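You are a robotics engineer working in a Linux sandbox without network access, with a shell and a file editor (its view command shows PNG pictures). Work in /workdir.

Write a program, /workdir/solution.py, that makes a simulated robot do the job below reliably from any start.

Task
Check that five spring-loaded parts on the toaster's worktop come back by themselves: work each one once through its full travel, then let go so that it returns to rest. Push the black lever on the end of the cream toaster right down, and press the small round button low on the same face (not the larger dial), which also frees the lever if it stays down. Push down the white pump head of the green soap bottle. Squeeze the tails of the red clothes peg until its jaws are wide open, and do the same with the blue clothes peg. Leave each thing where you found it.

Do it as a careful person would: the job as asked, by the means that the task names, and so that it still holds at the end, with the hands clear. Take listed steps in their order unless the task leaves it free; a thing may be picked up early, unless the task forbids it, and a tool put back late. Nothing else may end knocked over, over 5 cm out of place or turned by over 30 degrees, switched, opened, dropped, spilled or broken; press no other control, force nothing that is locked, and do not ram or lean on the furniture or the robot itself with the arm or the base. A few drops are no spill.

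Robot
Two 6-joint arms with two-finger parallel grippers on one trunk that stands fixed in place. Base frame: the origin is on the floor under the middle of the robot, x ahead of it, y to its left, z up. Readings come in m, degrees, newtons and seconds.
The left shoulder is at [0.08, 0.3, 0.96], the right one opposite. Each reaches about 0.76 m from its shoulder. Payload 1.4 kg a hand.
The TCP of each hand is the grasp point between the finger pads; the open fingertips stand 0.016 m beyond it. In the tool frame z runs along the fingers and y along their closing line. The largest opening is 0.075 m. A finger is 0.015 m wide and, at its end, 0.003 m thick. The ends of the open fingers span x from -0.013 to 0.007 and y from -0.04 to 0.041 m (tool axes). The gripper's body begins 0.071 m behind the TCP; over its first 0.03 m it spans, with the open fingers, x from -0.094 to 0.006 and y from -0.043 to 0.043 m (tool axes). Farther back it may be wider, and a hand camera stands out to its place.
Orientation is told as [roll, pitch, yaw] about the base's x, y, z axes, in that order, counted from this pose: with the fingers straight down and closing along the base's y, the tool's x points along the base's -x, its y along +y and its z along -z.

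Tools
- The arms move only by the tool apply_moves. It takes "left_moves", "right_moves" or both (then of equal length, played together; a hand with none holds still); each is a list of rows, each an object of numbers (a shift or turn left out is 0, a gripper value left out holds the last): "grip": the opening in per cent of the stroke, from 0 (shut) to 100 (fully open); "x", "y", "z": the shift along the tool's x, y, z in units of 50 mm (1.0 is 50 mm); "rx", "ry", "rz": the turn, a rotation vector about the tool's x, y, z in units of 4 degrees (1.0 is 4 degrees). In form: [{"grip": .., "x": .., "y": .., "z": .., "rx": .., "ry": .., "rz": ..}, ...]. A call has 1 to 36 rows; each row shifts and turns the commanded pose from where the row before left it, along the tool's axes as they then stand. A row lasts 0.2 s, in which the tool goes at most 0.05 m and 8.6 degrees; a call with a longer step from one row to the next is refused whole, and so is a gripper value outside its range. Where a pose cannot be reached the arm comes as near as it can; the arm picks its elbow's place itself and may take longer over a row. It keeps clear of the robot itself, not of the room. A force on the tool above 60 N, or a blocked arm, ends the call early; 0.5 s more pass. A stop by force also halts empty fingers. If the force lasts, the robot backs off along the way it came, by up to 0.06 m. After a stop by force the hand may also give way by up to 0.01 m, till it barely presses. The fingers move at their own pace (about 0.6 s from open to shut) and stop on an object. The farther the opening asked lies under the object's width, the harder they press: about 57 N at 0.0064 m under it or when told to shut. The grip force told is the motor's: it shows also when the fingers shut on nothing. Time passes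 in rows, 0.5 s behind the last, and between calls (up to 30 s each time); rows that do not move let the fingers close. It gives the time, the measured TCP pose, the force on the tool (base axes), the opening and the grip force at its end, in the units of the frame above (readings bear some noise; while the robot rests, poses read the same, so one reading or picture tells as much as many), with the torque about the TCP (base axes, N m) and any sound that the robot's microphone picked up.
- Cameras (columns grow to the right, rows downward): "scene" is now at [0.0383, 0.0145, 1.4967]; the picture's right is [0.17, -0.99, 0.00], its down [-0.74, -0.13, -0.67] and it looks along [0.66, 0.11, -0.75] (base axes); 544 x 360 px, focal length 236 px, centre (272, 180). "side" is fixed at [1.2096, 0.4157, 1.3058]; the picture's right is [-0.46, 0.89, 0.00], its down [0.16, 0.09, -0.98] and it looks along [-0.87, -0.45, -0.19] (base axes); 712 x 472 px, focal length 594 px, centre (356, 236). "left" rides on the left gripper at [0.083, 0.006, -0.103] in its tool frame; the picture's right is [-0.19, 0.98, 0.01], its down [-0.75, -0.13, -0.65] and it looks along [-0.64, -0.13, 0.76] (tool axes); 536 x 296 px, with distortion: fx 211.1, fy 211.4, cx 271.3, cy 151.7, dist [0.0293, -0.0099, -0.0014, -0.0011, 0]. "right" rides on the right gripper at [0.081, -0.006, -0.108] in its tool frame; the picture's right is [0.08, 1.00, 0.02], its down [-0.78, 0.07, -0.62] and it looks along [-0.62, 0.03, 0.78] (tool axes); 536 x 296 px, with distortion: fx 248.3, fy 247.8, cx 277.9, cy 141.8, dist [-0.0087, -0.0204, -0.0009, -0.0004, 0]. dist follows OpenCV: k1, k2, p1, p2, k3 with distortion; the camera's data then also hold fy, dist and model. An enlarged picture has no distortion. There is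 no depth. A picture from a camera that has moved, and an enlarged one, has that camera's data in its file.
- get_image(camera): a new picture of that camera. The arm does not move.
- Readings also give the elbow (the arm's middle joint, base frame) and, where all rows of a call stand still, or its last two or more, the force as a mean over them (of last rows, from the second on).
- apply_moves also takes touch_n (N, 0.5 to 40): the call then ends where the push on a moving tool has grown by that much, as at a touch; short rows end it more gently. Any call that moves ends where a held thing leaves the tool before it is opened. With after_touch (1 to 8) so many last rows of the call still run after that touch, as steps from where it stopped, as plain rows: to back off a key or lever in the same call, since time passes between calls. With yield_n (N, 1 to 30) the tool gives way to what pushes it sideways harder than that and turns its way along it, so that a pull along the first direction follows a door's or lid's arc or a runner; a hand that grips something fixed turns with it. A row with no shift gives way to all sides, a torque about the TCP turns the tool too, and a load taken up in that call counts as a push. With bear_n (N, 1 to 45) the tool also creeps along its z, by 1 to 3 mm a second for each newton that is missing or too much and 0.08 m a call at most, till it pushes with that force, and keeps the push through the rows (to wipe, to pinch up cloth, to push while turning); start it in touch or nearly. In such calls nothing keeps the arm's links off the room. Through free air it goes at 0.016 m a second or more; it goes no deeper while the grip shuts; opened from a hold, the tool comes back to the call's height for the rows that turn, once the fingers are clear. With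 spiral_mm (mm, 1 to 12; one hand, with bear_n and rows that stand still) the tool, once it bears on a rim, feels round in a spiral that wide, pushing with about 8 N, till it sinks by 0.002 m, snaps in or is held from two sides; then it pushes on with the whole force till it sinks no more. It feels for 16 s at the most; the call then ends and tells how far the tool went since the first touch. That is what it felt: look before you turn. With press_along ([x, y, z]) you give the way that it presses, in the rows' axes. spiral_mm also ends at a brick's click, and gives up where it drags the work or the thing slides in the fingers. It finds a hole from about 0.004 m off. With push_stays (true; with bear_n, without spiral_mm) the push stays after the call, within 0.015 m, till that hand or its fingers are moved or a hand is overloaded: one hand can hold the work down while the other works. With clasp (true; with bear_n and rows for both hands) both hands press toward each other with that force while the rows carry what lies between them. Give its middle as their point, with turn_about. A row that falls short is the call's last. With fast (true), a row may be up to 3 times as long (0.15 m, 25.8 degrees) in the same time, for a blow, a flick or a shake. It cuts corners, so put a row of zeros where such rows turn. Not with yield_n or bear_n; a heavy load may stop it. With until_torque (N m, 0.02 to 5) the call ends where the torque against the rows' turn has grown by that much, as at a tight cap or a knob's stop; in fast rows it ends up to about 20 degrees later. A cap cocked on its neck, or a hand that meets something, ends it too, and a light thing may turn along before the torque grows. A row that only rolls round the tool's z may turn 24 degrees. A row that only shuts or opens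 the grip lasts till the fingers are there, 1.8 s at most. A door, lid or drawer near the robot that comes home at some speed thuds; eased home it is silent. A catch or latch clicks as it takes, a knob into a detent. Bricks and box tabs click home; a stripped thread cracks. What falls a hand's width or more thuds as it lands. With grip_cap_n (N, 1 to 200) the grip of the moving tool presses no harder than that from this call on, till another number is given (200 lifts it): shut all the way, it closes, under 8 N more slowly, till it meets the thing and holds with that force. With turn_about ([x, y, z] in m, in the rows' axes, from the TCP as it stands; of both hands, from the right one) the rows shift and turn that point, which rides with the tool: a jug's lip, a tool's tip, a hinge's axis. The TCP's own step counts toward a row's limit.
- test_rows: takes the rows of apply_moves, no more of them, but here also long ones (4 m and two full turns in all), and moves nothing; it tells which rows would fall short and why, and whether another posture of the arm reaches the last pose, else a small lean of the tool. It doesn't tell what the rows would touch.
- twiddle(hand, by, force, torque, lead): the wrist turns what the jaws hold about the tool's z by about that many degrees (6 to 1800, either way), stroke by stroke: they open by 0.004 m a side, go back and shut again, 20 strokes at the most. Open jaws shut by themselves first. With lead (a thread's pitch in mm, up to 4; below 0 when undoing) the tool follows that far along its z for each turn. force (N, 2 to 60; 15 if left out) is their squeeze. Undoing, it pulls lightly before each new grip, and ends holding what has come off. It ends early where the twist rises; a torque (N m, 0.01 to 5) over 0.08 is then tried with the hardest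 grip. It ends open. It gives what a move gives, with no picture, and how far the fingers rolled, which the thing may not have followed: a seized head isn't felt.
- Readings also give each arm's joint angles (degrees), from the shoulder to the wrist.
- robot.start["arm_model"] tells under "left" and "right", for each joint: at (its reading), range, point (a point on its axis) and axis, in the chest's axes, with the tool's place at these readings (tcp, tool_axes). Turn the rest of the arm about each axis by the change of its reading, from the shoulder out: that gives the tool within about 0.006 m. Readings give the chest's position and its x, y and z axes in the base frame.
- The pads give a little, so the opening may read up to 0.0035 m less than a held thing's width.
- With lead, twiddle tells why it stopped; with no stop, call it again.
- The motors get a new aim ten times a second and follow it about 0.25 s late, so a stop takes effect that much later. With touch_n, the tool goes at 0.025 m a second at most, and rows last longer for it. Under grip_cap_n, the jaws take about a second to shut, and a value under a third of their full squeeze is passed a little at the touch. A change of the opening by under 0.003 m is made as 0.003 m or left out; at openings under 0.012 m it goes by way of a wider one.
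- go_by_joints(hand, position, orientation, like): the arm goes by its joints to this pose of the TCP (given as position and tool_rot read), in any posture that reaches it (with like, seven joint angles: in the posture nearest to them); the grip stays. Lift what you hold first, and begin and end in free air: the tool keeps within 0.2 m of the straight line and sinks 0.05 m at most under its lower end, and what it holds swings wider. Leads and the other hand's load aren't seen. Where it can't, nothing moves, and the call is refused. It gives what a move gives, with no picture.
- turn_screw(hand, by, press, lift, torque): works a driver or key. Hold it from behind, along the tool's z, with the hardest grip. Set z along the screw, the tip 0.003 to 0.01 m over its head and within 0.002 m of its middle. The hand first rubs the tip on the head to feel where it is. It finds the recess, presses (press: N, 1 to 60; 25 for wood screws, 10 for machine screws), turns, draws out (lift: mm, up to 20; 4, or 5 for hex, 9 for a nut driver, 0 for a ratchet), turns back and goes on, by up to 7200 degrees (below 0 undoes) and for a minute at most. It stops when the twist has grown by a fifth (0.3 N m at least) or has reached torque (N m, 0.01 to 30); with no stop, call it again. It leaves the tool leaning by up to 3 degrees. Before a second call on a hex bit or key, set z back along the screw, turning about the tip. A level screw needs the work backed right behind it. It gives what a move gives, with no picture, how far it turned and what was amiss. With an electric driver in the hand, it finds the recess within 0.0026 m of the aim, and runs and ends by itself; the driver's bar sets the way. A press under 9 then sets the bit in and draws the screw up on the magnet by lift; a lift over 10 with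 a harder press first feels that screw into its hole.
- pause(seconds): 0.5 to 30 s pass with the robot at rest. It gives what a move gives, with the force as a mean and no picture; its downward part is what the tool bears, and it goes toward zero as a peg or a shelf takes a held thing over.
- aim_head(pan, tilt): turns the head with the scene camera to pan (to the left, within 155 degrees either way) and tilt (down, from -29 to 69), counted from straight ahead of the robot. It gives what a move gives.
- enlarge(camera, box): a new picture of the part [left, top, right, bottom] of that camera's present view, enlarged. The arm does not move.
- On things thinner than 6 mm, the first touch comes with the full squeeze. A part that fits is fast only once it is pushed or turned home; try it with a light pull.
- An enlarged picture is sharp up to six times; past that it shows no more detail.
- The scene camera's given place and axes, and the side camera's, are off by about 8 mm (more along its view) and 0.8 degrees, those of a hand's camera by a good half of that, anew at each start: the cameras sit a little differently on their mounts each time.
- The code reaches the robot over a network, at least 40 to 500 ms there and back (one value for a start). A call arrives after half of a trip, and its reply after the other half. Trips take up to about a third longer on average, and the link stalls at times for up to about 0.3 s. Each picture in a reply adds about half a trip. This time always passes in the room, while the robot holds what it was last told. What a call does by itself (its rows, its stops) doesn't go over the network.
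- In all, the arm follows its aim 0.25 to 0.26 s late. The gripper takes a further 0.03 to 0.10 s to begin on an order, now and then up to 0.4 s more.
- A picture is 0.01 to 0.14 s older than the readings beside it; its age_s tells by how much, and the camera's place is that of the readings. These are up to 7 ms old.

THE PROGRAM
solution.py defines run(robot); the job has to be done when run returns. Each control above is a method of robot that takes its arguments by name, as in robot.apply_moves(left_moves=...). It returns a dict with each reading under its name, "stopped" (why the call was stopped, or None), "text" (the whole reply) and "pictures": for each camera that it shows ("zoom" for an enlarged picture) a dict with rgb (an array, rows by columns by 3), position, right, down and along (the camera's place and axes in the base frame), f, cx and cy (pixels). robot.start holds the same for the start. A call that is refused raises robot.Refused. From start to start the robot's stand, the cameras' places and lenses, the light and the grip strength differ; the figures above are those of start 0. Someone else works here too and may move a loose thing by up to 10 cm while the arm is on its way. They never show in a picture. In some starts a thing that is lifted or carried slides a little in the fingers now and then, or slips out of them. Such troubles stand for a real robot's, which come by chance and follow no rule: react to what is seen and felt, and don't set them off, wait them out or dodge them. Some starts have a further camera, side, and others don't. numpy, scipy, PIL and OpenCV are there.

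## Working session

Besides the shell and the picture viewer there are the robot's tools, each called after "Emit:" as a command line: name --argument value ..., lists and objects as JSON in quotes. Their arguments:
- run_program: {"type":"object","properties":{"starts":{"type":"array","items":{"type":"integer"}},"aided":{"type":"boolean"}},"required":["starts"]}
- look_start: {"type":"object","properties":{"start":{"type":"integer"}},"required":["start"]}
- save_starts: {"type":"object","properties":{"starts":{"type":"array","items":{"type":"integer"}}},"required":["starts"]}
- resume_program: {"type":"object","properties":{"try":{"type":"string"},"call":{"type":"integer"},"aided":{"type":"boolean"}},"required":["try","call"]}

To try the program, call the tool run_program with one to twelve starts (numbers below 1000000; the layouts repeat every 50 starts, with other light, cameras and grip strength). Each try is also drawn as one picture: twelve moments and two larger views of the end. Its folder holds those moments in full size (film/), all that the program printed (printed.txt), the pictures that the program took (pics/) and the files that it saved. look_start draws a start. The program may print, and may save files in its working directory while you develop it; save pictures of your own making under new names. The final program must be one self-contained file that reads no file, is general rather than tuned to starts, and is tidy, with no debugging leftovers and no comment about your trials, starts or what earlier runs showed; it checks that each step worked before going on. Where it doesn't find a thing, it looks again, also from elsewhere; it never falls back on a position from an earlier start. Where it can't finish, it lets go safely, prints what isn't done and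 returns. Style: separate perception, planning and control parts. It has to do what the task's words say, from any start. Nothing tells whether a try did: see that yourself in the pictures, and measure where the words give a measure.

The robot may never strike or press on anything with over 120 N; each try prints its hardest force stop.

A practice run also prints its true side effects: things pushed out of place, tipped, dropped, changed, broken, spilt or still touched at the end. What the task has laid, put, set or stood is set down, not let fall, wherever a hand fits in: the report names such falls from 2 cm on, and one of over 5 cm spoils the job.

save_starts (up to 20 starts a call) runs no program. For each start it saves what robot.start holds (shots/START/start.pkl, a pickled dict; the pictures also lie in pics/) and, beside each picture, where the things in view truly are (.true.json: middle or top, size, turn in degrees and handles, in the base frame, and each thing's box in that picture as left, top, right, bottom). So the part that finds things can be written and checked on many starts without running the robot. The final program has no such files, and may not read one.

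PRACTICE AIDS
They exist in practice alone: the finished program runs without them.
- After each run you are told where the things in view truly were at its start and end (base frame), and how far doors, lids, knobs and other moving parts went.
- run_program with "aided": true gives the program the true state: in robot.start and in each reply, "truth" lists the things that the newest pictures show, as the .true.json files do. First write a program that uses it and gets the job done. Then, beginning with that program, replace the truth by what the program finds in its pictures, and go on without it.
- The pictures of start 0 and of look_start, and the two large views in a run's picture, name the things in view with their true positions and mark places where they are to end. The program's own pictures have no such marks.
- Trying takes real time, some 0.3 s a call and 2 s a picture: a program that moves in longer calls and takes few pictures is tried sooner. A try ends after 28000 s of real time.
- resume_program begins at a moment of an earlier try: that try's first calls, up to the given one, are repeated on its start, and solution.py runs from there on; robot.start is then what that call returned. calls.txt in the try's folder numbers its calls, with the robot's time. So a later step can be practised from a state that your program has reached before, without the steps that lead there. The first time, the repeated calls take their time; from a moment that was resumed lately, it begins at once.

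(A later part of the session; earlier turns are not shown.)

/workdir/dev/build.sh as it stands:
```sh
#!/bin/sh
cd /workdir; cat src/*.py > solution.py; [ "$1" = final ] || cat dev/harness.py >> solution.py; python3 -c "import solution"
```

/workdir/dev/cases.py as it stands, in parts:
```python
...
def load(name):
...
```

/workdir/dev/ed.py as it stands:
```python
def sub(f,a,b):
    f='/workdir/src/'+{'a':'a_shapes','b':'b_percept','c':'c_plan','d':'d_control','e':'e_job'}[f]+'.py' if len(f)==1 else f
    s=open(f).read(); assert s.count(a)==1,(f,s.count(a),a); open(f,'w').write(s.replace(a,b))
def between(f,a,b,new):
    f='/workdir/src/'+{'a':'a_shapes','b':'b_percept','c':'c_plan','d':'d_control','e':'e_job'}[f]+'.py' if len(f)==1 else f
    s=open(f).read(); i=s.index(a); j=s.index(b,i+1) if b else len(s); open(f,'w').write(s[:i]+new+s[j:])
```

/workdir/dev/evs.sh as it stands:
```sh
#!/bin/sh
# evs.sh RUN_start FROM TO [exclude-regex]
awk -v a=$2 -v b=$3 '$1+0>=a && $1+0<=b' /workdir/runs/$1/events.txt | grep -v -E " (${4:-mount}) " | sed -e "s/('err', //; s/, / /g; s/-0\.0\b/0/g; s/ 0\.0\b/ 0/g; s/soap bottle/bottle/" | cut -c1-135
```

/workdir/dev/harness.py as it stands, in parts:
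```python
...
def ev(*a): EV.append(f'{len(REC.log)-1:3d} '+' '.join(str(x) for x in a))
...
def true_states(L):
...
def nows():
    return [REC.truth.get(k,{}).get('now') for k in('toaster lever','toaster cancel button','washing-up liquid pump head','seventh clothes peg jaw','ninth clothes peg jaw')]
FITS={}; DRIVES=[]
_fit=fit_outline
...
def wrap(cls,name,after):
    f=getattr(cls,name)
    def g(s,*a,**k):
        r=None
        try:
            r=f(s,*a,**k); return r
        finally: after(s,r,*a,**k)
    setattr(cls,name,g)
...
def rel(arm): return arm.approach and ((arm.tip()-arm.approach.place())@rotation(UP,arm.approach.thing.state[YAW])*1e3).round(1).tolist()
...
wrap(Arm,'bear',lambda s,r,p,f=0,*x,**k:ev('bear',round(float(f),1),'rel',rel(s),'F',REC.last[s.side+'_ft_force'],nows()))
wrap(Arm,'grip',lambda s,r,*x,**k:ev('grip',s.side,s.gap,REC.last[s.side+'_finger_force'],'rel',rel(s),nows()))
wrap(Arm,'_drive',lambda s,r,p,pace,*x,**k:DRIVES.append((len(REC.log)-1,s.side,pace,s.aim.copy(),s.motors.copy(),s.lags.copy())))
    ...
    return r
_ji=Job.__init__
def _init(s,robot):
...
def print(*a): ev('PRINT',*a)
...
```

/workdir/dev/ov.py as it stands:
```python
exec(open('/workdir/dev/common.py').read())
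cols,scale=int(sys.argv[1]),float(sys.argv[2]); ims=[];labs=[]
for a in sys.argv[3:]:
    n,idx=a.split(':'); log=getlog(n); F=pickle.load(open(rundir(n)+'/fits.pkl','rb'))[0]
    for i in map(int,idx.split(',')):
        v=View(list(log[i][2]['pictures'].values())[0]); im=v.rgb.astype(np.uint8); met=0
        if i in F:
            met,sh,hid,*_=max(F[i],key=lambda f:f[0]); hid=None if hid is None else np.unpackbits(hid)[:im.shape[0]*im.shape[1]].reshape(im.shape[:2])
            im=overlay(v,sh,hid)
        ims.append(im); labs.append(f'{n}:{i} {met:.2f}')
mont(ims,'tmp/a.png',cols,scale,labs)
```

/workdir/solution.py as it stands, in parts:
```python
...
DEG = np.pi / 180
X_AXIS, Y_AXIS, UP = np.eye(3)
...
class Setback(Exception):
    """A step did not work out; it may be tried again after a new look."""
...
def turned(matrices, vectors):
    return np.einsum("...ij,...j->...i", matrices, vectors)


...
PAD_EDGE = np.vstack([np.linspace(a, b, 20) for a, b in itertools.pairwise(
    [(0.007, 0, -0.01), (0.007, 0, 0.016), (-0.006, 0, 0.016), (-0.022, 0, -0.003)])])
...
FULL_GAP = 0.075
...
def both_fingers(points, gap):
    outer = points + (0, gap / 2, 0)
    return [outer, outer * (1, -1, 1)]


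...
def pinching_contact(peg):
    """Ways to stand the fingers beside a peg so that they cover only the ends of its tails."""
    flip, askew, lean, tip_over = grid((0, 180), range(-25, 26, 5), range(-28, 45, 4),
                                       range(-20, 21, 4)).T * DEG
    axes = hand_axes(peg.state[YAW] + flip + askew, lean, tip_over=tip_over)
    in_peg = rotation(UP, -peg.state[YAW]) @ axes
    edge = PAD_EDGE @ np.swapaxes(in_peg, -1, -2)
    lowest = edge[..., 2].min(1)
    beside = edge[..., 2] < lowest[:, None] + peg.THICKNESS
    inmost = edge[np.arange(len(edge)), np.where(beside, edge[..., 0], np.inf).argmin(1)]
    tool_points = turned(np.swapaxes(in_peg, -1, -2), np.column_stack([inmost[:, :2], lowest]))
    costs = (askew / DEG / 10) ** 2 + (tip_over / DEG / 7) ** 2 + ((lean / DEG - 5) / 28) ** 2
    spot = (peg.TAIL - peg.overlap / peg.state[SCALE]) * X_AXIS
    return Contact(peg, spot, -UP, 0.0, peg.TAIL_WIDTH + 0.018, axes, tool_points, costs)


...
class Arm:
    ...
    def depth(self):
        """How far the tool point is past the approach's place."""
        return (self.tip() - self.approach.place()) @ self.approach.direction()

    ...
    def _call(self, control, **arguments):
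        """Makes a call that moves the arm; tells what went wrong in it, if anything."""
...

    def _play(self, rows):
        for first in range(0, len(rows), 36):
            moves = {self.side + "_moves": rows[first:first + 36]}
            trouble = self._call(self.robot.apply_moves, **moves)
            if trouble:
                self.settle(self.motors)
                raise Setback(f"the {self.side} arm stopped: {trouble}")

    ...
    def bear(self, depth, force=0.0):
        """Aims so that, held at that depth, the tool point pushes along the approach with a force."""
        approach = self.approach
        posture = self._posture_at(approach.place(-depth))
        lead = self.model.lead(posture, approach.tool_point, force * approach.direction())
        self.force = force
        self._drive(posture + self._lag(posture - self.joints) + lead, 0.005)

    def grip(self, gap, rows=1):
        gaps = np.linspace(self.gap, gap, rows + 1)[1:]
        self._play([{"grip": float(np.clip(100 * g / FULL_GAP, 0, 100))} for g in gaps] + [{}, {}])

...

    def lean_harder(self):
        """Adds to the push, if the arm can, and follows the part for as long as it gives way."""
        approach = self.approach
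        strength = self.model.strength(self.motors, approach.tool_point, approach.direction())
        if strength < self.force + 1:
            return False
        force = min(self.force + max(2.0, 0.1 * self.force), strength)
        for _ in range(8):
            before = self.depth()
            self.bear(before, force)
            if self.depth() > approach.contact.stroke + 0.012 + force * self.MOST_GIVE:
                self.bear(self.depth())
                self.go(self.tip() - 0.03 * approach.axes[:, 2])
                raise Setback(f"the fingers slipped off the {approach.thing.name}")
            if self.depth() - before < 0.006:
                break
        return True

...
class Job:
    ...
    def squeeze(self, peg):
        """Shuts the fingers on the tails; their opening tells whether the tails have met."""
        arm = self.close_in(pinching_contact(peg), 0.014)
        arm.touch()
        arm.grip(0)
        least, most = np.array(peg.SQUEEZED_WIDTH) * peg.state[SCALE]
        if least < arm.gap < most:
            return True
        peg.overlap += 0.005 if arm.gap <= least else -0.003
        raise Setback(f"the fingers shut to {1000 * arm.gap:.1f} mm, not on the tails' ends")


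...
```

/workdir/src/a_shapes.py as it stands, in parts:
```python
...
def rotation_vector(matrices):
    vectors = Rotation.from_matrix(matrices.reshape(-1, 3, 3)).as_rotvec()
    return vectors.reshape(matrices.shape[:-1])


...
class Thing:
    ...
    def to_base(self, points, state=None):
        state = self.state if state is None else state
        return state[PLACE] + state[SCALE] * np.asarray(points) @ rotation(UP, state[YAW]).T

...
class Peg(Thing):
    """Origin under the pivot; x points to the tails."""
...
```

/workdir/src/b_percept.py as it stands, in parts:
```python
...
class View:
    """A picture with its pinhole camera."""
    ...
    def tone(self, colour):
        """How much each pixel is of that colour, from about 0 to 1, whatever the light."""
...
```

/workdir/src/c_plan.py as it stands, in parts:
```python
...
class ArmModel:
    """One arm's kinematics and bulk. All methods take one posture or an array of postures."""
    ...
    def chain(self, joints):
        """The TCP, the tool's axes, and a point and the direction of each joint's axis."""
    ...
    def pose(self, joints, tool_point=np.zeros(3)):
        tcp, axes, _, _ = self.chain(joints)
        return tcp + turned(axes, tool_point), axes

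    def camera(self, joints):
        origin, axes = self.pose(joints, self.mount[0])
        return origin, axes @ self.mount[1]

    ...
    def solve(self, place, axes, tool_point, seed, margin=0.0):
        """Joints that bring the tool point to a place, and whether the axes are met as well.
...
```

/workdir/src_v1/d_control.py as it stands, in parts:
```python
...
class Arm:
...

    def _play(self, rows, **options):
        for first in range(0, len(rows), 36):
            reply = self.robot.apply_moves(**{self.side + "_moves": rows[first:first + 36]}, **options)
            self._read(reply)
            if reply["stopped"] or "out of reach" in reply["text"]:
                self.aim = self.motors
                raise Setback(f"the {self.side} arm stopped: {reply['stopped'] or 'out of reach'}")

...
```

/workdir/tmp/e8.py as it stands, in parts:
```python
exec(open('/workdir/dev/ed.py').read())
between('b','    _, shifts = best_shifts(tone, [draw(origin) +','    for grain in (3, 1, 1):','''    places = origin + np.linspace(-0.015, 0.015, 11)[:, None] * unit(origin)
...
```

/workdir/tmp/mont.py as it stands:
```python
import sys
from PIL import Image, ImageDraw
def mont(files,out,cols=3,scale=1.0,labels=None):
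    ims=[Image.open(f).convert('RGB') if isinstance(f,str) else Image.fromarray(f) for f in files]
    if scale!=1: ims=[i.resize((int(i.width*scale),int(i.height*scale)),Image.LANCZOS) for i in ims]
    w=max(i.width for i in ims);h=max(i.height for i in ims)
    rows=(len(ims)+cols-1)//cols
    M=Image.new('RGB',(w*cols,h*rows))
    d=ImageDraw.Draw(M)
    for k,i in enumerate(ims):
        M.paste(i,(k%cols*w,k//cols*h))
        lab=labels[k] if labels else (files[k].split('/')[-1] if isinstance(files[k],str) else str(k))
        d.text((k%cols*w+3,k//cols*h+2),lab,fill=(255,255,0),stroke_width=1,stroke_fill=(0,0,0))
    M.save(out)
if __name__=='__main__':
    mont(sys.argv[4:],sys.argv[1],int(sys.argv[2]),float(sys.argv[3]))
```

```bash
cd /workdir && python3 - <<'E'
import glob,re,ast
for f in sorted(glob.glob('runs/0*/events.txt')):
    for l in open(f):
        if ' grip ' in l and 'rel [' in l:
            m=re.search(r'grip (\w+) ([\d.e-]+) ([\d.-]+) rel (\[.*?\]) (\[.*\])',l)
            if m and float(m[3])>5: print(f[5:-11],m[1][0],m[2],m[3],m[4],ast.literal_eval(m[5])[3:])
E
grep -h "pinching_contact(" runs/015_start0/solution.py runs/008_start0/solution.py
```

```text
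007_start4 l 0.0 33.7 [-467.0, 190.0, -12.7] [-0.0, -0.0]
007_start4 l 0.0 33.5 [-474.2, 162.7, 119.2] [-0.0, -0.0]
007_start4 l 0.0074 17.0 [1.5, 2.9, 4.8] [15.4, -0.0]
007_start4 r 0.0085 27.5 [-2.7, -11.5, 1.4] [-0.0, 14.9]
009_start5 r 0.0 41.6 [-17.0, -323.3, -10.4] [-0.0, -0.0]
009_start9 l 0.0 41.9 [-433.4, 190.3, -8.2] [-0.0, -0.0]
009_start9 r 0.0 37.9 [-0.6, -336.0, -5.9] [-0.0, -0.0]
009_start9 l 0.0 42.7 [-443.8, 164.0, 123.4] [-0.0, -0.0]
009_start9 l 0.0 42.7 [-184.2, -183.9, -12.4] [-0.0, -0.0]
012_start5 r 0.0 41.4 [-21.2, -320.8, -1.1] [-0.0, -0.0]
012_start5 r 0.0 41.9 [-28.7, -355.5, 118.2] [-0.0, -0.0]
012_start5 l 0.0 38.0 [32.4, -428.7, -3.3] [-0.0, -0.0]
012_start5 l 0.0 38.0 [60.4, -452.8, -27.0] [-0.0, -0.0]
012_start5 l 0.0 37.8 [77.8, -449.6, -25.7] [-0.0, -0.0]
012_start5 r 0.0089 26.3 [1.1, -1.8, 6.5] [-0.0, 13.3]
012_start9 r 0.0 42.1 [-1.6, -332.9, 1.7] [-0.0, -0.0]
012_start9 l 0.0 42.0 [-445.7, 160.7, 117.2] [-0.0, -0.0]
012_start9 l 0.0 42.1 [-185.6, -182.9, -4.1] [-0.0, -0.0]
012_start9 l 0.0 42.2 [-182.0, -185.1, -3.8] [-0.0, -0.0]
012_start9 l 0.0 42.2 [-181.4, -193.3, -5.0] [-0.0, -0.0]
012_start9 r 0.0078 45.1 [-0.5, -0.1, -0.2] [16.0, -0.0]
012_start9 r 0.0076 46.8 [-1.0, 0.1, -0.7] [16.0, -0.0]
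012_start9 r 0.0078 46.4 [-2.0, 1.7, -0.7] [16.0, -0.0]
012_start9 l 0.007 48.2 [2.2, 0.6, -1.4] [-0.0, 16.0]
012_start9 r 0.0074 48.2 [3.4, 1.8, -4.8] [-0.0, 16.0]
013_start9 r 0.0 42.1 [-1.4, -332.8, 2.4] [-0.0, -0.0]
013_start9 r 0.0 42.1 [0.3, -332.0, 83.0] [-0.0, -0.0]
013_start9 r 0.0 42.6 [-5.4, -335.9, 76.5] [-0.0, -0.0]
013_start9 r 0.0 42.2 [-2.7, -332.6, 77.2] [-0.0, -0.0]
015_start0 l 0.0068 56.9 [1.3, -0.3, 0.9] [16.0, -0.0]
015_start0 r 0.0 43.4 [1.1, 0.3, 4.9] [-0.0, -0.0]
015_start0 r 0.0065 57.4 [1.3, 3.0, 1.9] [-0.0, 16.0]
015_start2 l 0.0069 49.8 [2.6, 5.3, -1.8] [16.0, -0.0]
015_start2 r 0.0072 50.2 [-0.5, 4.8, -2.7] [-0.0, 16.0]
015_start3 r 0.007 59.8 [-0.2, -11.2, -0.8] [16.0, -0.0]
015_start3 l 0.0066 60.4 [-1.0, -0.4, -0.7] [-0.0, 16.0]
015_start6 l 0.0 42.8 [0.8, -3.1, 1.2] [-0.0, -0.0]
015_start6 l 0.0 41.0 [1.7, -0.5, 3.6] [-0.0, -0.0]
015_start6 l 0.0 43.3 [1.9, -0.7, 4.2] [-0.0, -0.0]
015_start6 l 0.0 43.5 [-0.5, -0.9, 3.5] [-0.0, -0.0]
015_start6 l 0.0 43.0 [1.1, 0.6, 4.2] [-0.0, -0.0]
015_start6 r 0.009 55.5 [0.3, 0.9, -0.4] [-0.0, 16.0]
015_start7 l 0.0086 53.4 [0.1, -2.6, -10.1] [16.0, -0.0]
015_start7 r 0.0068 54.4 [1.0, 1.5, 0.8] [-0.0, 16.0]
015_start8 r 0.0059 57.0 [-2.6, -0.7, -2.5] [16.0, -0.0]
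015_start8 r 0.0066 57.1 [-0.3, 0.7, -5.0] [-0.0, 16.0]
019_start0 l 0.0071 57.0 [2.2, 3.0, 4.7] [16.0, -0.0]
019_start0 r 0.0081 57.5 [-0.2, -0.3, 0.0] [-0.0, 16.0]
019_start10 l 0.0065 52.2 [1.1, 0.1, 4.3] [16.0, -0.0]
019_start10 l 0.0073 52.1 [1.1, 0.2, -0.7] [-0.0, 16.0]
019_start13 l 0.0 42.3 [2.9, 1.9, 7.4] [-0.0, -0.0]
019_start13 r 0.0078 54.9 [-0.5, -0.0, -0.7] [-0.0, 16.0]
019_start7 l 0.008 54.1 [1.2, -0.9, 5.5] [16.0, -0.0]
019_start7 r 0.009 53.7 [-0.8, -1.6, -1.0] [-0.0, 16.0]
def pinching_contact(peg, overlap):
        arm = self.close_in(pinching_contact(peg, 0.009), 0.014)
def pinching_contact(peg, overlap):
        arm, approach = self.close_in(pinching_contact(peg, 0.01))
    for k,mk in (('l',lambda:pressing_contact(T,T.LEVER_TOP,-UP,T.STROKE)),('b',lambda:pressing_contact(T,T.BUTTON_FACE,X_AXIS,.002)),('p',lambda:pressing_contact(B,B.HEAD_TOP,-UP,B.STROKE)),('r',lambda:pinching_contact(W.pegs[0],.01)),('u',lambda:pinching_contact(W.pegs[1],.01))):
```

```bash
cd /workdir && cp -r src src_v4 && python3 - <<'E'
exec(open('dev/ed.py').read())
sub('d','''    def _play(self, rows):
        for first in range(0, len(rows), 36):
            moves = {self.side + "_moves": rows[first:first + 36]}
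            trouble = self._call(self.robot.apply_moves, **moves)
''','''    def _play(self, rows, **options):
        for first in range(0, len(rows), 36):
            moves = {self.side + "_moves": rows[first:first + 36]}
            trouble = self._call(self.robot.apply_moves, **moves, **options)
''')
between('d','    def grip(self','    def lean_harder','''    def grip(self, gap, rows=1, force=200):
        openings = np.clip(100 * np.linspace(self.gap, gap, rows + 1)[1:] / FULL_GAP, 0, 100)
        self._play([{"grip": float(opening)} for opening in openings] + [{}, {}], grip_cap_n=force)

    def touch(self):
        """Goes on along the approach till the tool stays behind its aim, and rests there lightly."""
        wanted = self.depth()
        while self.depth() < 0.015:
            before = self.depth()
            wanted += 0.004
            self.bear(wanted)
            if wanted - self.depth() > 0.005 and self.depth() - before < 0.0015:
                self.bear(self.depth(), 3)
                return
        raise Setback(f"the fingers met nothing beside the {self.approach.thing.name}")

''')
between('c','    edge = PAD_EDGE @ np.swapaxes(in_peg','    costs = (askew','''    edges = np.array(both_fingers(PAD_EDGE, peg.TAIL_WIDTH))[:, None] @ np.swapaxes(in_peg, -1, -2)
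    lowest = edges[..., 2].min((0, 2))
    along = np.where(edges[..., 2] < lowest[:, None] + peg.THICKNESS, edges[..., 0], np.inf)
    inmost = np.take_along_axis(edges, along.argmin(-1)[..., None, None], 2)[:, :, 0]
    middle = inmost.mean(0) + np.ptp(inmost, axis=0) * X_AXIS / 4
    tool_points = turned(np.swapaxes(in_peg, -1, -2), np.column_stack([middle[:, :2], lowest]))
''')
sub('e','''        arm.grip(0)
        least''','''        for force in (4, 20, 38, 200):
            arm.grip(0, force=force)
        least''')
s=open('dev/harness.py').read()
s=s.replace("_ji=Job.__init__","""_at=Job.attempt
Job.attempt=lambda s,name,*a: _at(s,name,*a) if not ONLY or any(k in name for k in ONLY) else True
_ji=Job.__init__""")
s=s.replace("wrap(Arm,'grip',lambda s,r,*x,**k:ev('grip',s.side,s.gap,REC.last[s.side+'_finger_force'],'rel',rel(s),nows()))","wrap(Arm,'grip',lambda s,r,*x,**k:ev('grip',s.side,s.gap,REC.last[s.side+'_finger_force'],'rel',rel(s),nows(),s.approach and moved(s.approach.thing.name)))")
s=s.replace("FITS={}; DRIVES=[]","""def moved(name):
    a=[x for x in (true_states(r.get('truth',[])).get(name) for c,k,r in REC.log) if x is not None]
    return a and ((a[-1]-a[0])[:4]*[1e3,1e3,1e3,1/DEG]).round().astype(int).tolist()
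FITS={}; DRIVES=[]""")
open('dev/harness.py','w').write(s)
open('dev/build.sh','w').write('''#!/bin/sh
# build.sh final | build.sh [step words to keep]
cd /workdir; cat src/*.py > solution.py
[ "$1" = final ] || { echo "ONLY='$*'.split()" >> solution.py; cat dev/harness.py >> solution.py; }
python3 -c "import solution"
''')
E
sh dev/build.sh peg; python3 dev/plantest.py r 13 10 1 11
```

```text
13 r l 18.6 [ 0 25 44 16] [ 32  53  49  32  83 -29] room [12, 48, 48] S 23 1.4s
10 r l 13.2 [ 0 10 40 12] [ 25  52  44  59 124  33] room [9, 47, 47] S 38 1.3s
1 r l 9.7 [ 0 15 36 12] [ 24  51  49  45  76 -39] room [14, 47, 47] S 28 1.4s
11 r r 10.2 [ 0 -5 32 16] [41 46 58 41 98 40] room [13, 56, 56] S 29 1.4s
```

Emit:
run_program --starts '[13,1,11]' --aided true

```text
start 13: the program ran to its end; ended at 162 s after 99 calls; force stops 0; side effects: clothes peg was pushed out of place; picture: runs/021_start13/film.png
truly, at the start (base frame, m): toaster lever middle [0.639, -0.238, 1.036], slid to -0.0 (shut 0.0, open 0.076); toaster cancel button middle [0.588, -0.14, 0.948], slid to -0.0 (shut 0.0, open 0.002); washing-up liquid pump head middle [0.579, 0.068, 1.074], slid to -0.0 (shut 0.0, open 0.016); seventh clothes peg jaw middle [0.587, -0.01, 0.915], turned to -0.0 degrees (shut 0.0, open 16.0); ninth clothes peg jaw middle [0.412, -0.142, 0.915], turned to -0.0 degrees (shut 0.0, open 16.0); clothes peg middle [0.412, -0.133, 0.915], turned 91.0 degrees; toaster browning dial middle [0.542, -0.179, 0.948], turned to 100.0 degrees (shut 0.0, open 250.0); washing-up liquid pump middle [0.584, 0.085, 0.978], turned -18.0 degrees; clothes peg middle [0.596, -0.01, 0.915], turned 7.0 degrees; toaster middle [0.66, -0.26, 1.005], turned -137.0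 degrees; saucepan middle [0.759, 0.18, 0.959], turned -115.0 degrees; saucepan lid middle [0.795, 0.255, 1.025], turned -115.0 degrees
truly, at the end (base frame, m): toaster lever middle [0.639, -0.238, 1.036], slid to -0.0 (shut 0.0, open 0.076); toaster cancel button middle [0.588, -0.14, 0.948], slid to -0.0 (shut 0.0, open 0.002); washing-up liquid pump head middle [0.579, 0.068, 1.074], slid to -0.0 (shut 0.0, open 0.016); seventh clothes peg jaw middle [0.576, -0.007, 0.915], turned to -0.0 degrees (shut 0.0, open 16.0); ninth clothes peg jaw middle [0.411, -0.147, 0.915], turned to -0.0 degrees (shut 0.0, open 16.0); clothes peg middle [0.412, -0.138, 0.915], turned 91.0 degrees; toaster browning dial middle [0.542, -0.179, 0.948], turned to 100.0 degrees (shut 0.0, open 250.0); toaster middle [0.66, -0.26, 1.005], turned -137.0 degrees; washing-up liquid pump middle [0.584, 0.085, 0.978], turned -18.0 degrees; hood isolator switch middle [0.681, -0.486, 1.206], turned to 0.0 degrees (shut 0.0, open 50.0); fridge isolator switch middle [0.71, -0.458, 1.206], turned to 0.0 degrees (shut 0.0, open 50.0); oven isolator switch middle [0.739, -0.431, 1.206], turned to 0.0 degrees (shut 0.0, open 50.0); dishwasher isolator switch middle [0.768, -0.403, 1.206], turned to 0.0 degrees (shut 0.0, open 50.0); clothes peg middle [0.583, -0.001, 0.915], turned 48.0 degrees
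truly, parts that move: toaster lever slides from 0 (shut) to 76 (open) mm: -0 at the start, -0 to -0 on the way, -0 at the end; toaster cancel button slides from 0 (shut) to 2 (open) mm: -0 at the start, -0 to -0 on the way, -0 at the end; washing-up liquid pump head slides from 0 (shut) to 16 (open) mm: -0 at the start, -0 to -0 on the way, -0 at the end; seventh clothes peg jaw turns from 0 (shut) to 16 (open) degrees: -0 at the start, -0 to 16 on the way, -0 at the end; ninth clothes peg jaw turns from 0 (shut) to 16 (open) degrees: -0 at the start, -0 to 16 on the way, -0 at the end; toaster browning dial turns from 0 (shut) to 250 (open) degrees: 100 at the start, 100 to 100 on the way, 100 at the end; hood isolator switch turns from 0 (shut) to 50 (open) degrees: 0 at the start, 0 to 0 on the way, 0 at the end; fridge isolator switch turns from 0 (shut) to 50 (open) degrees: 0 at the start, 0 to 0 on the way, 0 at the end

start 1: the program ran to its end; ended at 130 s after 96 calls; force stops 0; side effects: none; picture: runs/021_start1/film.png
truly, at the start (base frame, m): toaster lever middle [0.713, -0.237, 1.033], slid to -0.0 (shut 0.0, open 0.076); washing-up liquid pump head middle [0.627, 0.12, 1.071], slid to -0.0 (shut 0.0, open 0.016); seventh clothes peg jaw middle [0.584, 0.077, 0.912], turned to -0.0 degrees (shut 0.0, open 16.0); ninth clothes peg jaw middle [0.492, -0.099, 0.912], turned to -0.0 degrees (shut 0.0, open 16.0); clothes peg middle [0.501, -0.095, 0.912], turned 32.0 degrees; toaster browning dial middle [0.621, -0.17, 0.945], turned to 100.0 degrees (shut 0.0, open 250.0); clothes peg middle [0.594, 0.078, 0.912], turned 11.0 degrees; washing-up liquid pump middle [0.642, 0.131, 0.974], turned -53.0 degrees; toaster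 middle [0.732, -0.261, 1.002], turned -141.0 degrees
truly, at the end (base frame, m): toaster lever middle [0.713, -0.237, 1.033], slid to -0.0 (shut 0.0, open 0.076); washing-up liquid pump head middle [0.627, 0.12, 1.071], slid to -0.0 (shut 0.0, open 0.016); seventh clothes peg jaw middle [0.58, 0.074, 0.912], turned to -0.0 degrees (shut 0.0, open 16.0); ninth clothes peg jaw middle [0.491, -0.099, 0.912], turned to -0.0 degrees (shut 0.0, open 16.0); clothes peg middle [0.499, -0.095, 0.912], turned 33.0 degrees; toaster browning dial middle [0.621, -0.17, 0.945], turned to 100.0 degrees (shut 0.0, open 250.0); washing-up liquid pump middle [0.642, 0.131, 0.974], turned -53.0 degrees; clothes peg middle [0.589, 0.077, 0.912], turned 23.0 degrees; toaster middle [0.732, -0.261, 1.002], turned -141.0 degrees
truly, parts that move: toaster lever slides from 0 (shut) to 76 (open) mm: -0 at the start, -0 to -0 on the way, -0 at the end; washing-up liquid pump head slides from 0 (shut) to 16 (open) mm: -0 at the start, -0 to -0 on the way, -0 at the end; seventh clothes peg jaw turns from 0 (shut) to 16 (open) degrees: -0 at the start, -0 to 16 on the way, -0 at the end; ninth clothes peg jaw turns from 0 (shut) to 16 (open) degrees: -0 at the start, -0 to 16 on the way, -0 at the end; toaster browning dial turns from 0 (shut) to 250 (open) degrees: 100 at the start, 100 to 100 on the way, 100 at the end; toaster cancel button slides from 0 (shut) to 2 (open) mm: -0 at the start, -0 to -0 on the way, -0 at the end; baking cupboard right door turns from 0 (shut) to 100 (open) degrees: 0 at the start, 0 to 0 on the way, 0 at the end

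start 11: the program ran to its end; ended at 95 s after 70 calls; force stops 0; side effects: none; picture: runs/021_start11/film.png
truly, at the start (base frame, m): toaster lever middle [0.642, -0.172, 1.028], slid to -0.0 (shut 0.0, open 0.076); washing-up liquid pump head middle [0.498, 0.128, 1.066], slid to -0.0 (shut 0.0, open 0.016); seventh clothes peg jaw middle [0.468, 0.071, 0.907], turned to -0.0 degrees (shut 0.0, open 16.0); ninth clothes peg jaw middle [0.432, 0.017, 0.907], turned to -0.0 degrees (shut 0.0, open 16.0); washing-up liquid pump middle [0.502, 0.146, 0.97], turned -13.0 degrees; clothes peg middle [0.468, 0.079, 0.907], turned 98.0 degrees; toaster browning dial middle [0.539, -0.124, 0.94], turned to 100.0 degrees (shut 0.0, open 250.0); clothes peg middle [0.439, 0.022, 0.907], turned 42.0 degrees; toaster middle [0.665, -0.192, 0.997], turned -130.0 degrees; saucepan middle [0.715, 0.348, 0.951], turned -131.0 degrees; saucepan lid middle [0.77, 0.411, 1.017], turned -131.0 degrees; baking cupboard right door middle [0.391, 0.069, 0.501], turned to 0.0 degrees (shut 0.0, open 100.0)
truly, at the end (base frame, m): toaster lever middle [0.642, -0.172, 1.028], slid to -0.0 (shut 0.0, open 0.076); toaster cancel button middle [0.581, -0.081, 0.94], slid to -0.0 (shut 0.0, open 0.002); washing-up liquid pump head middle [0.498, 0.128, 1.066], slid to -0.0 (shut 0.0, open 0.016); seventh clothes peg jaw middle [0.468, 0.079, 0.907], turned to -0.0 degrees (shut 0.0, open 16.0); ninth clothes peg jaw middle [0.43, 0.017, 0.907], turned to -0.0 degrees (shut 0.0, open 16.0); washing-up liquid pump middle [0.502, 0.146, 0.97], turned -13.0 degrees; toaster browning dial middle [0.539, -0.124, 0.94], turned to 100.0 degrees (shut 0.0, open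 250.0); clothes peg middle [0.469, 0.087, 0.907], turned 93.0 degrees; toaster middle [0.665, -0.192, 0.997], turned -130.0 degrees; clothes peg middle [0.437, 0.022, 0.907], turned 42.0 degrees; fridge isolator switch middle [0.737, -0.384, 1.198], turned to 0.0 degrees (shut 0.0, open 50.0); oven isolator switch middle [0.762, -0.353, 1.198], turned to 0.0 degrees (shut 0.0, open 50.0); saucepan middle [0.715, 0.348, 0.951], turned -131.0 degrees; saucepan lid middle [0.77, 0.411, 1.017], turned -131.0 degrees
truly, parts that move: toaster lever slides from 0 (shut) to 76 (open) mm: -0 at the start, -0 to -0 on the way, -0 at the end; washing-up liquid pump head slides from 0 (shut) to 16 (open) mm: -0 at the start, -0 to -0 on the way, -0 at the end; seventh clothes peg jaw turns from 0 (shut) to 16 (open) degrees: -0 at the start, -0 to 16 on the way, -0 at the end; ninth clothes peg jaw turns from 0 (shut) to 16 (open) degrees: -0 at the start, -0 to 16 on the way, -0 at the end; toaster browning dial turns from 0 (shut) to 250 (open) degrees: 100 at the start, 100 to 100 on the way, 100 at the end; baking cupboard right door turns from 0 (shut) to 100 (open) degrees: 0 at the start, 0 to 0 on the way, 0 at the end; toaster cancel button slides from 0 (shut) to 2 (open) mm: -0 at the start, -0 to -0 on the way, -0 at the end; kettle switch turns from 0 (shut) to 14 (open) degrees: 0 at the start, 0 to 0 on the way, 0 at the end
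```

```bash
cd /workdir && for s in 13 1 11; do echo == $s; grep -E "grip|PRINT|HEARD|bear 3" runs/021_start$s/events.txt | grep -v "rel None" | sed -e "s/, / /g; s/-0\.0\b/0/g; s/ 0\.0\b/ 0/g; s/\[0 \(0\|None\) 0 /[/; s/ rel//" | cut -c1-90; done
```

```text
== 13
 24 bear 3.0 [0.1 -1.2 -0.5] F [2.3 -1.6 5.3] [0 0]
 25 grip left 0.0205 3.6 [-0.9 -3.5 -3.1] [2.6 0] [0 0 0 0]
 26 HEARD/STOP thud None
 26 grip left 0.01 10.9 [0.4 -2.1 -1.8] [16.0 0] [-4 -2 1 6]
 27 grip left 0.0097 34.2 [-0.5 -1.2 -1.7] [16.0 0] [-4 -2 1 6]
 28 grip left 0.0095 55.1 [-0.5 -0.8 -1.5] [16.0 0] [-5 -2 1 7]
 28 PRINT red peg: the fingers shut to 9.5 mm not on the tails' ends
 29 grip left 0.0359 0.2 [-4.6 4.9 -0.4] [0 0] [-7 -1 0 26]
 53 bear 3.0 [1.2 -0.6 3.9] F [10.6 -7.0 5.5] [0 0]
 54 grip left 0.0181 3.3 [-1.1 -2.4 1.9] [2.3 0] [-8 2 0 26]
 55 HEARD/STOP thud None
 55 grip left 0.0073 34.9 [-3.3 -2.5 1.2] [16.0 0] [-14 3 1 27]
 56 grip left 0.0073 34.2 [-3.3 -2.5 1.2] [16.0 0] [-14 3 1 28]
 57 grip left 0.0073 35.0 [-3.4 -2.2 1.2] [16.0 0] [-14 3 1 28]
 58 grip left 0.0351 0.1 [-6.4 6.6 4.1] [0 0] [-12 5 0 41]
 85 bear 3.0 [0 0.1 -2.3] F [-3.9 -1.5 2.0] [0 0]
 86 grip right 0.0175 2.5 [-1.5 -2.8 -2.8] [0 0.9] [0 -1 0 -5]
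 87 HEARD/STOP thud None
 87 grip right 0.0081 18.5 [-1.1 -2.6 -1.9] [0 16.0] [-1 -1 0 -13]
 88 grip right 0.0081 42.1 [-1.1 -2.7 -2.6] [0 16.0] [-1 -2 0 -12]
 89 grip right 0.0081 41.8 [-1.1 -2.7 -2.6] [0 16.0] [-1 -2 0 -12]
 90 grip right 0.0351 0 [0.5 3.5 -1.9] [0 0] [0 -5 0 0]
 99 PRINT All five parts came back.
== 1
 26 PRINT red peg: the fingers do not line up with the red peg
 50 bear 3.0 [-0.4 -1.2 -1.6] F [-6.6 1.9 1.9] [0 0]
 51 grip left 0.0211 4.5 [-0.5 -3.9 -4.0] [1.0 0] [-1 -1 0 -2]
 52 HEARD/STOP thud None
 52 grip left 0.0101 14.5 [-0.2 -1.3 -3.5] [16.0 0] [-3 -1 0 -3]
 53 grip left 0.0099 31.8 [-0.1 -1.1 -2.9] [16.0 0] [-3 -1 0 -2]
 54 grip left 0.0096 52.9 [-0.1 -1.1 -2.9] [16.0 0] [-3 -1 0 -1]
 55 grip left 0.0357 0.1 [-2.1 5.5 -2.4] [0 0] [-4 -2 0 12]
 82 bear 3.0 [0.3 -0.7 0] F [-5.2 -2.9 1.6] [0 0]
 83 grip right 0.0182 5.5 [-0.5 -6.6 -1.1] [0 1.1] [-3 -1 0 -5]
 84 HEARD/STOP thud None
 84 grip right 0.0083 32.0 [0 -7.6 -0.2] [0 16.0] [-6 -1 0 -10]
 85 grip right 0.0082 40.3 [-0.3 -7.7 -1.0] [0 16.0] [-6 -1 0 -10]
 86 grip right 0.0082 40.1 [-0.3 -7.7 -1.0] [0 16.0] [-6 -1 0 -10]
 87 grip right 0.0351 0.1 [1.3 3.8 0.3] [0 0] [-2 0 0 1]
 96 PRINT All five parts came back.
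== 11
 24 bear 3.0 [0.4 -1.8 1.1] F [-2.5 -3.1 3.3] [0 0]
 25 grip right 0.0123 13.4 [-2.3 -3.6 -2.5] [7.4 0] [-1 3 1 -10]
 26 HEARD/STOP thud None
 26 grip right 0.0079 16.0 [-1.5 -2.1 -0.9] [15.0 0] [-1 4 2 -12]
 27 grip right 0.0074 29.0 [-2.4 -1.6 -1.1] [16.0 0] [-1 4 2 -13]
 28 grip right 0.0072 53.1 [-1.5 -2.1 -0.9] [16.0 0] [-1 4 2 -12]
 29 grip right 0.035 0 [-0.5 6.2 1.7] [0 0] [0 8 0 -5]
 56 bear 3.0 [-0.6 1.1 -1.0] F [0.4 0.4 1.7] [0 0]
 57 grip right 0.0123 15.1 [0.6 -5.5 -1.9] [0 6.6] [-3 -1 0 -6]
 58 grip right 0.0102 17.3 [-0.5 -6.0 -2.4] [0 10.4] [-4 -1 0 -8]
 59 HEARD/STOP thud None
 59 grip right 0.0072 45.9 [-0.8 -5.6 -2.4] [0 16.0] [-4 -1 0 -10]
 60 grip right 0.0072 45.2 [-0.8 -5.6 -2.4] [0 16.0] [-4 -1 0 -10]
 61 grip right 0.0352 0 [-0.1 7.0 -0.6] [0 0] [-2 0 0 0]
 70 PRINT All five parts came back.
```

```bash
cd /workdir && sh dev/evs.sh 021_start1 0 26 "mount|plan|grip" | sed 's/red peg //'; sh dev/evs.sh 019_start10 138 157 "mount|plan|grip|head" | sed 's/red peg //'
```

```text
 10 head toaster [0.98] [8.2 -4.9 -3.2 -0.6 0 0])
 11 head bottle [0.87] [12.2 -2.3 -6.5 -1.2 0 0])
 12 head [1.0 1.0 0.61 0.6] [8.5 -2.5 -3.2 -0.3 -0.2 0])
 13 head blue peg [1.0 1.0 0.52 0.55] [6.6 -3.3 -3.2 0.3 -1.2 0])
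 16 look [1.0] [12.6 -2.0 -0.7 -0.3 -0.2 0]) off [0.1 -0.2 -0.2 -2.5 -0.1 -0.7] rel [-0.9 -43.5 56.6] trav 0
 17 go left miss [-2.2 -0.1 0.7] rel [-0.3 -2.2 30.7]
 18 look [0.98] [10.0 0.1 1.2 -0.3 -0.2 0]) off [0.2 0.2 -0.1 -3.1 -0.3 -0.9] rel [4.5 1.3 26.2] trav 0
 19 go left miss [-3.7 0 -11.4] rel [-0.7 -3.6 2.6]
 20 look [0.91] [15.5 -5.6 2.0 0.1 -0.2 0]) off [0.1 0 -0.2 -3.6 -1.7 -1.3] rel [-3.2 -7.7 5.7] trav 0
 21 go left miss [-0.6 -0.4 3.0] rel [0.3 -0.7 17.0]
 22 look [0.98] [9.6 -1.3 2.7 -0.1 -0.2 0]) off [0.1 0.3 0 -3.6 -0.7 -1.3] rel [2.8 5.4 11.5] trav 0
 23 go left miss [-0.9 0.7 -5.1] rel [-0.8 -0.8 8.9]
 24 look [0.9] [15.4 -7.4 2.6 0.1 -0.2 0]) off [0.0 0 -0.2 -4.0 -1.9 -1.3] rel [-3.1 -5.6 14.2] trav 0
 25 go left miss [1.7 0.6 4.3] rel [-0.2 1.8 18.3]
 26 look [0.97] [9.5 -2.3 3.3 -0.2 -0.2 0]) off [0.1 0.4 0 -3.9 -0.6 -1.1] rel [2.1 7.9 12.0] trav 0
 26 DID squeeze None [('l' 0 0.035 [2.1 7.9 12.0])] [0 0 0 0 0]
 26 PRINT red peg: the fingers do not line up with the red peg
143 look [0.96] [2.8 -12.9 -9.1 -1.3 -1.4 0]) off [0.0 -0.9 -0.5 0.1 -4.0 -0.4] rel [-67.1 -42.5 111.7] trav 0
144 go left miss [-1.2 1.6 -7.2] rel [-1.0 1.8 22.8]
146 look [0.71] [-12.9 -16.5 -13.3 -2.4 -1.4 0]) off [-0.6 -0.6 -0.1 3.7 -10.1 1.6] rel [-3.2 -0.4 12.7] trav 0
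146 look [0.57] [-12.9 -16.5 -13.3 -2.4 -1.4 0]) off [-0.6 -0.6 -0.1 3.7 -10.1 1.6] rel [-3.2 -0.4 12.7] trav 0
147 go left miss [-3.7 0.6 -1.2] rel [-3.6 1.1 12.8]
148 look [0.78] [-7.0 -16.4 -15.2 -3.0 -1.4 0]) off [-0.7 -0.9 -0.2 4.5 -10.0 3.1] rel [-11.0 2.5 17.5] trav 0
149 go left miss [0.2 0.1 -3.1] rel [0.2 0.1 10.9]
151 look [0.86] [-2.0 -9.1 -2.0 0 -1.4 0]) off [0.4 0.3 0 -1.4 -0.5 -2.4] rel [16.0 0.2 5.9] trav 0
151 look [0.52] [-2.0 -9.1 -2.0 0 -1.4 0]) off [0.4 0.3 0 -1.4 -0.5 -2.4] rel [16.0 0.2 5.9] trav 0
152 go left miss [-1.0 0.7 -0.4] rel [-0.8 0.8 13.6]
154 look [0.78] [-10.0 -11.7 -8.2 -1.0 -1.4 0]) off [-0.1 0 0 1.7 -5.3 -0.4] rel [-7.1 -1.0 14.4] trav 0
154 look [0.53] [-10.0 -11.7 -8.2 -1.0 -1.4 0]) off [-0.1 0 0 1.7 -5.3 -0.4] rel [-7.1 -1.0 14.4] trav 0
155 go left miss [-2.9 0.5 -1.5] rel [-2.7 0.9 12.5]
157 look [0.71] [-9.5 -15.8 -11.3 -1.4 -1.4 0]) off [-0.3 -0.5 -0.1 2.7 -7.5 1.1] rel [-6.7 1.9 16.4] trav 0
157 look [0.54] [-9.5 -15.8 -11.3 -1.4 -1.4 0]) off [-0.3 -0.5 -0.1 2.7 -7.5 1.1] rel [-6.7 1.9 16.4] trav 0
157 DID squeeze None [('l' 0 0.0351 [-6.7 1.9 16.4])] [0 0 0 0 0]
157 PRINT red peg: the fingers do not line up with the red peg
```

```bash
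cd /workdir && python3 dev/ov.py 3 0.8 21s1:20,22,24 19s10:146,151,154
```

```text
(no output)
```

View /workdir/tmp/a.png

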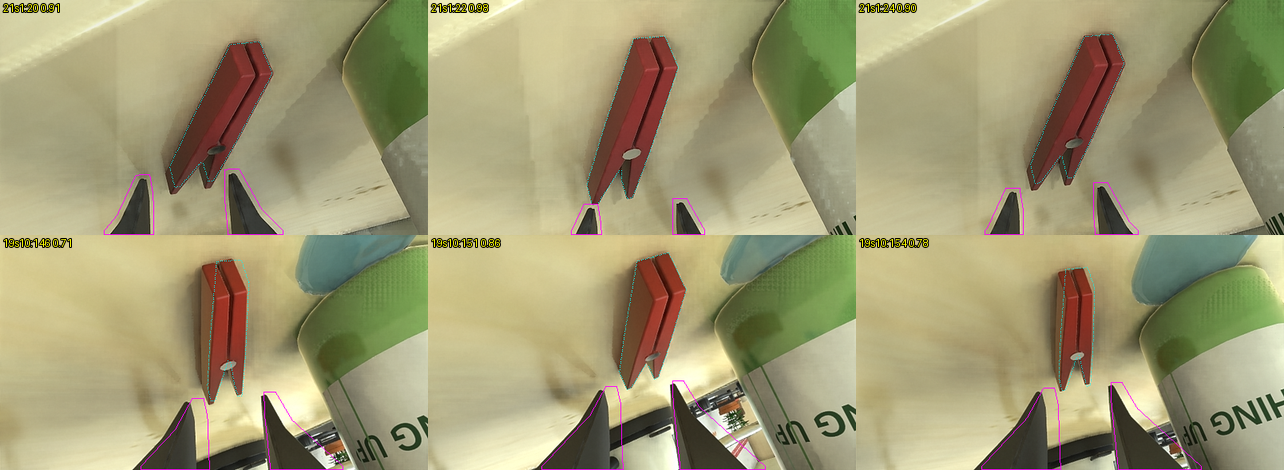

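```bash
cd /workdir && cat > tmp/t1.py <<'E'
exec(open('/workdir/dev/common.py').read())
d='runs/021_start1'; log=pickle.load(open(d+'/log.pkl','rb')); F,D,L=pickle.load(open(d+'/fits.pkl','rb'))
M={s:ArmModel(log[0][2],s) for s in('left','right')}
prev=None
for l in L[:12]:
    v=View(log[l[0]][2]['pictures']['zoom']); o,a=M[l[1]].camera(l[3])
    print(l[0],((v.origin-o)*1e3).round(1),(rotation_vector(v.axes@a.T)/DEG).round(2),'dq',None if prev is None else ((l[3]-prev)/DEG).round(1)); prev=l[3]
log=pickle.load(open('runs/019_start10/log.pkl','rb'))
ims=[]
for i in(146,154):
    v=View(log[i][2]['pictures']['zoom']); t=v.tone('red'); ims+= [np.dstack([np.clip(t,0,1)*255]*3).astype(np.uint8)]
    print(t[110,240:330:3].round(1) if i==146 else '')
cv2.imwrite('tmp/a.png',np.hstack(ims))
E
python3 tmp/t1.py; cat dev/handtest.py
```

```text
16 [-0.1 -0.   0. ] [ 0.04 -0.01  0.02] dq None
18 [0.  0.4 0.6] [ 0.01 -0.13  0.07] dq [ -2.7  15.4 -22.5   9.5  -1.5  -1.2]
20 [ 0.  -0.2 -0.1] [ 0.02 -0.07 -0.05] dq [-0.1  1.1  2.   0.   0.1 -0.3]
22 [-0.1  0.4  0.1] [-0.03 -0.05  0.02] dq [ 0.3  2.  -5.8  2.2  1.5  0.7]
24 [-0.   0.5  0.5] [-0.05 -0.09  0.09] dq [-0.3 -1.8  3.6 -0.7 -1.2 -0.2]
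26 [-0.3  0.3 -0.4] [-0.03  0.01  0.08] dq [ 0.3  2.4 -5.1  1.6  1.6  0.1]
38 [-0.1  0.1 -0. ] [-0.03 -0.01  0.08] dq [  2.4 -19.5  27.9 -10.4  -0.1   1.2]
40 [-0.2 -0.6  0.1] [-0.03 -0.01 -0.04] dq [ -2.9  17.7 -26.3   9.1  -2.1  -1.8]
42 [-0.3 -0.4 -0.7] [-0.03  0.   -0.01] dq [ 0.1 -1.4  3.3 -0.8  0.6  0.1]
72 [-0.6  0.2  0.5] [ 0.05 -0.05  0.04] dq [ -3.4 -22.8  27.7  20.6  29.  115.9]
74 [-0.4  0.2  0.3] [-0.01 -0.01  0.  ] dq [  1.5  17.6 -26.    8.6   0.8  -0.2]
76 [-0.2  0.   0.5] [ 0.02 -0.02  0.04] dq [ 0.4  0.5  3.  -2.5  1.6  0.6]
[0.1 0.2 0.3 0.3 0.4 0.4 0.5 0.5 0.6 1.  1.  1.  1.  1.  1.  1.  1.  1.  1.  1.  1.  1.  1.  0.2 0.1 0.1 0.1 0.1 0.1 0.1]

# replay hand looks in sequence (each chain starts at a rough look) and print met + finger place in the thing's frame
exec(open('/workdir/dev/replay.py').read())
name=sys.argv[1]; M=[]
for n in sys.argv[2:]:
    F,D,L=pickle.load(open(rundir(n)+'/fits.pkl','rb')); LL={l[0]:l for l in L}; prev=None; out=[]
    for idx,J,arm,th,k,tr in looks(n,name):
        if prev and not k['rough']: th.state,arm.offsets=prev
        else:
            out.append(f'\n  {idx} {th.name[:4]}'); th.state[5]=round(th.state[5]/th.STROKE)*th.STROKE
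            if 'peg' in name and tr is not None: th.state[4]=tr[4]
        ok,c=redo(J,arm,th,k); prev=th.state,arm.offsets; M.append((c[5][1],n,idx,pic(J,c)))
        r=(arm.model.pose(arm.joints,LL[idx][10])[0]-th.to_base(LL[idx][11]))@rotation(UP,th.state[3])*1e3
        out.append(f'{c[5][1]:.2f}'+('' if ok else '!')+f'({r[0]:.0f} {r[1]:.0f} {r[2]:.1f})'+(f'o{np.abs(arm.offsets).max()/DEG:.0f}'))
    print(n,*out)
M.sort(key=lambda m:m[0]); mont([m[3] for m in M[:6]],'tmp/a.png',3,0.8,[f'{m[1]}:{m[2]} {m[0]:.2f}' for m in M[:6]])
```

```bash
cd /workdir && cat > dev/play.py <<'E'
exec(open('/workdir/dev/common.py').read())
AA=[];BB=[]
for d in sorted(sum([glob.glob('runs/%s_*'%a) for a in sys.argv[1:]],[])):
    log=pickle.load(open(d+'/log.pkl','rb')); F,D,L=pickle.load(open(d+'/fits.pkl','rb'))
    for side in('left','right'):
        M=ArmModel(log[0][2],side); S=[x for x in D if x[1]==side]
        def sign(idx):
            s=np.zeros(6)
            for a,b in zip(S,S[1:]):
                if b[0]<idx: s=np.clip(s+(b[4]-a[4])/(0.3*DEG),-1,1)
            return s
        LL=[l for l in L if l[1]==side]; A=[];B=[]
        for p,l in zip(LL,LL[1:]):
            if l[9]['rough'] or p[9]['rough'] or l[9]['travel'] is not None: continue
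            f=F[l[0]][0]
            if min(f[0],F[p[0]][0][0])<(0.85 if 'soap' not in l[2] else .6): continue
            th=Peg('p','red')
            def rel(x): return M.pose(l[3]+x[6:],l[10])[0]-th.to_base(l[11],x[:6])
            tcp,ax,P,H=M.chain(l[3]); Jm=np.cross(H,tcp-P).T
            A.append(Jm*(sign(l[0])-sign(p[0]))*DEG); B.append(rel(f[4])-rel(f[3]))
        if A:
            A=np.vstack(A);B=np.concatenate(B); AA.append(A);BB.append(B)
            b=np.linalg.solve(A.T@A+np.eye(6)*(0.0015/0.3)**2,A.T@B)
            print(d[5:],side[0],len(B)//3,b[:5].round(2),'rms',(B.std()*1e3).round(1),((B-A@b).std()*1e3).round(1))
A=np.vstack(AA);B=np.concatenate(BB); b=np.linalg.solve(A.T@A+np.eye(6)*(0.0015/0.3)**2,A.T@B); print(b,B.std(),(B-A@b).std())
E
python3 dev/play.py 019 021
```

```text
019_start0 l 7 [-0.27 -0.07 -0.04 -0.1  -0.  ] rms 1.8 1.4
019_start0 r 3 [-0.13  0.   -0.   -0.04  0.  ] rms 0.6 0.5
019_start10 l 2 [-0.25 -0.03 -0.04  0.   -0.02] rms 1.1 0.4
019_start10 r 5 [-0.08 -0.05  0.03  0.01  0.  ] rms 0.4 0.3
019_start13 l 3 [-0.12 -0.08  0.01  0.    0.  ] rms 0.6 0.5
019_start13 r 2 [0.   0.01 0.   0.06 0.  ] rms 0.5 0.4
019_start7 l 2 [-0.09  0.    0.02 -0.    0.02] rms 0.4 0.2
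019_start7 r 2 [ 0.    0.   -0.06  0.    0.  ] rms 0.6 0.4
021_start1 l 5 [-0.03  0.23 -0.08 -0.53  0.16] rms 4.0 3.0
021_start1 r 1 [ 0.    0.   -0.05 -0.05  0.  ] rms 0.4 0.2
021_start11 r 1 [ 0.    0.   -0.05 -0.04  0.01] rms 0.4 0.2
021_start13 l 1 [-0.11 -0.07  0.07 -0.01  0.03] rms 1.4 0.3
021_start13 r 1 [0.   0.01 0.02 0.   0.  ] rms 0.3 0.2
[-0.252  0.083 -0.034 -0.189 -0.102 -0.137] 0.0018534766566827244 0.0016111421483106666
```

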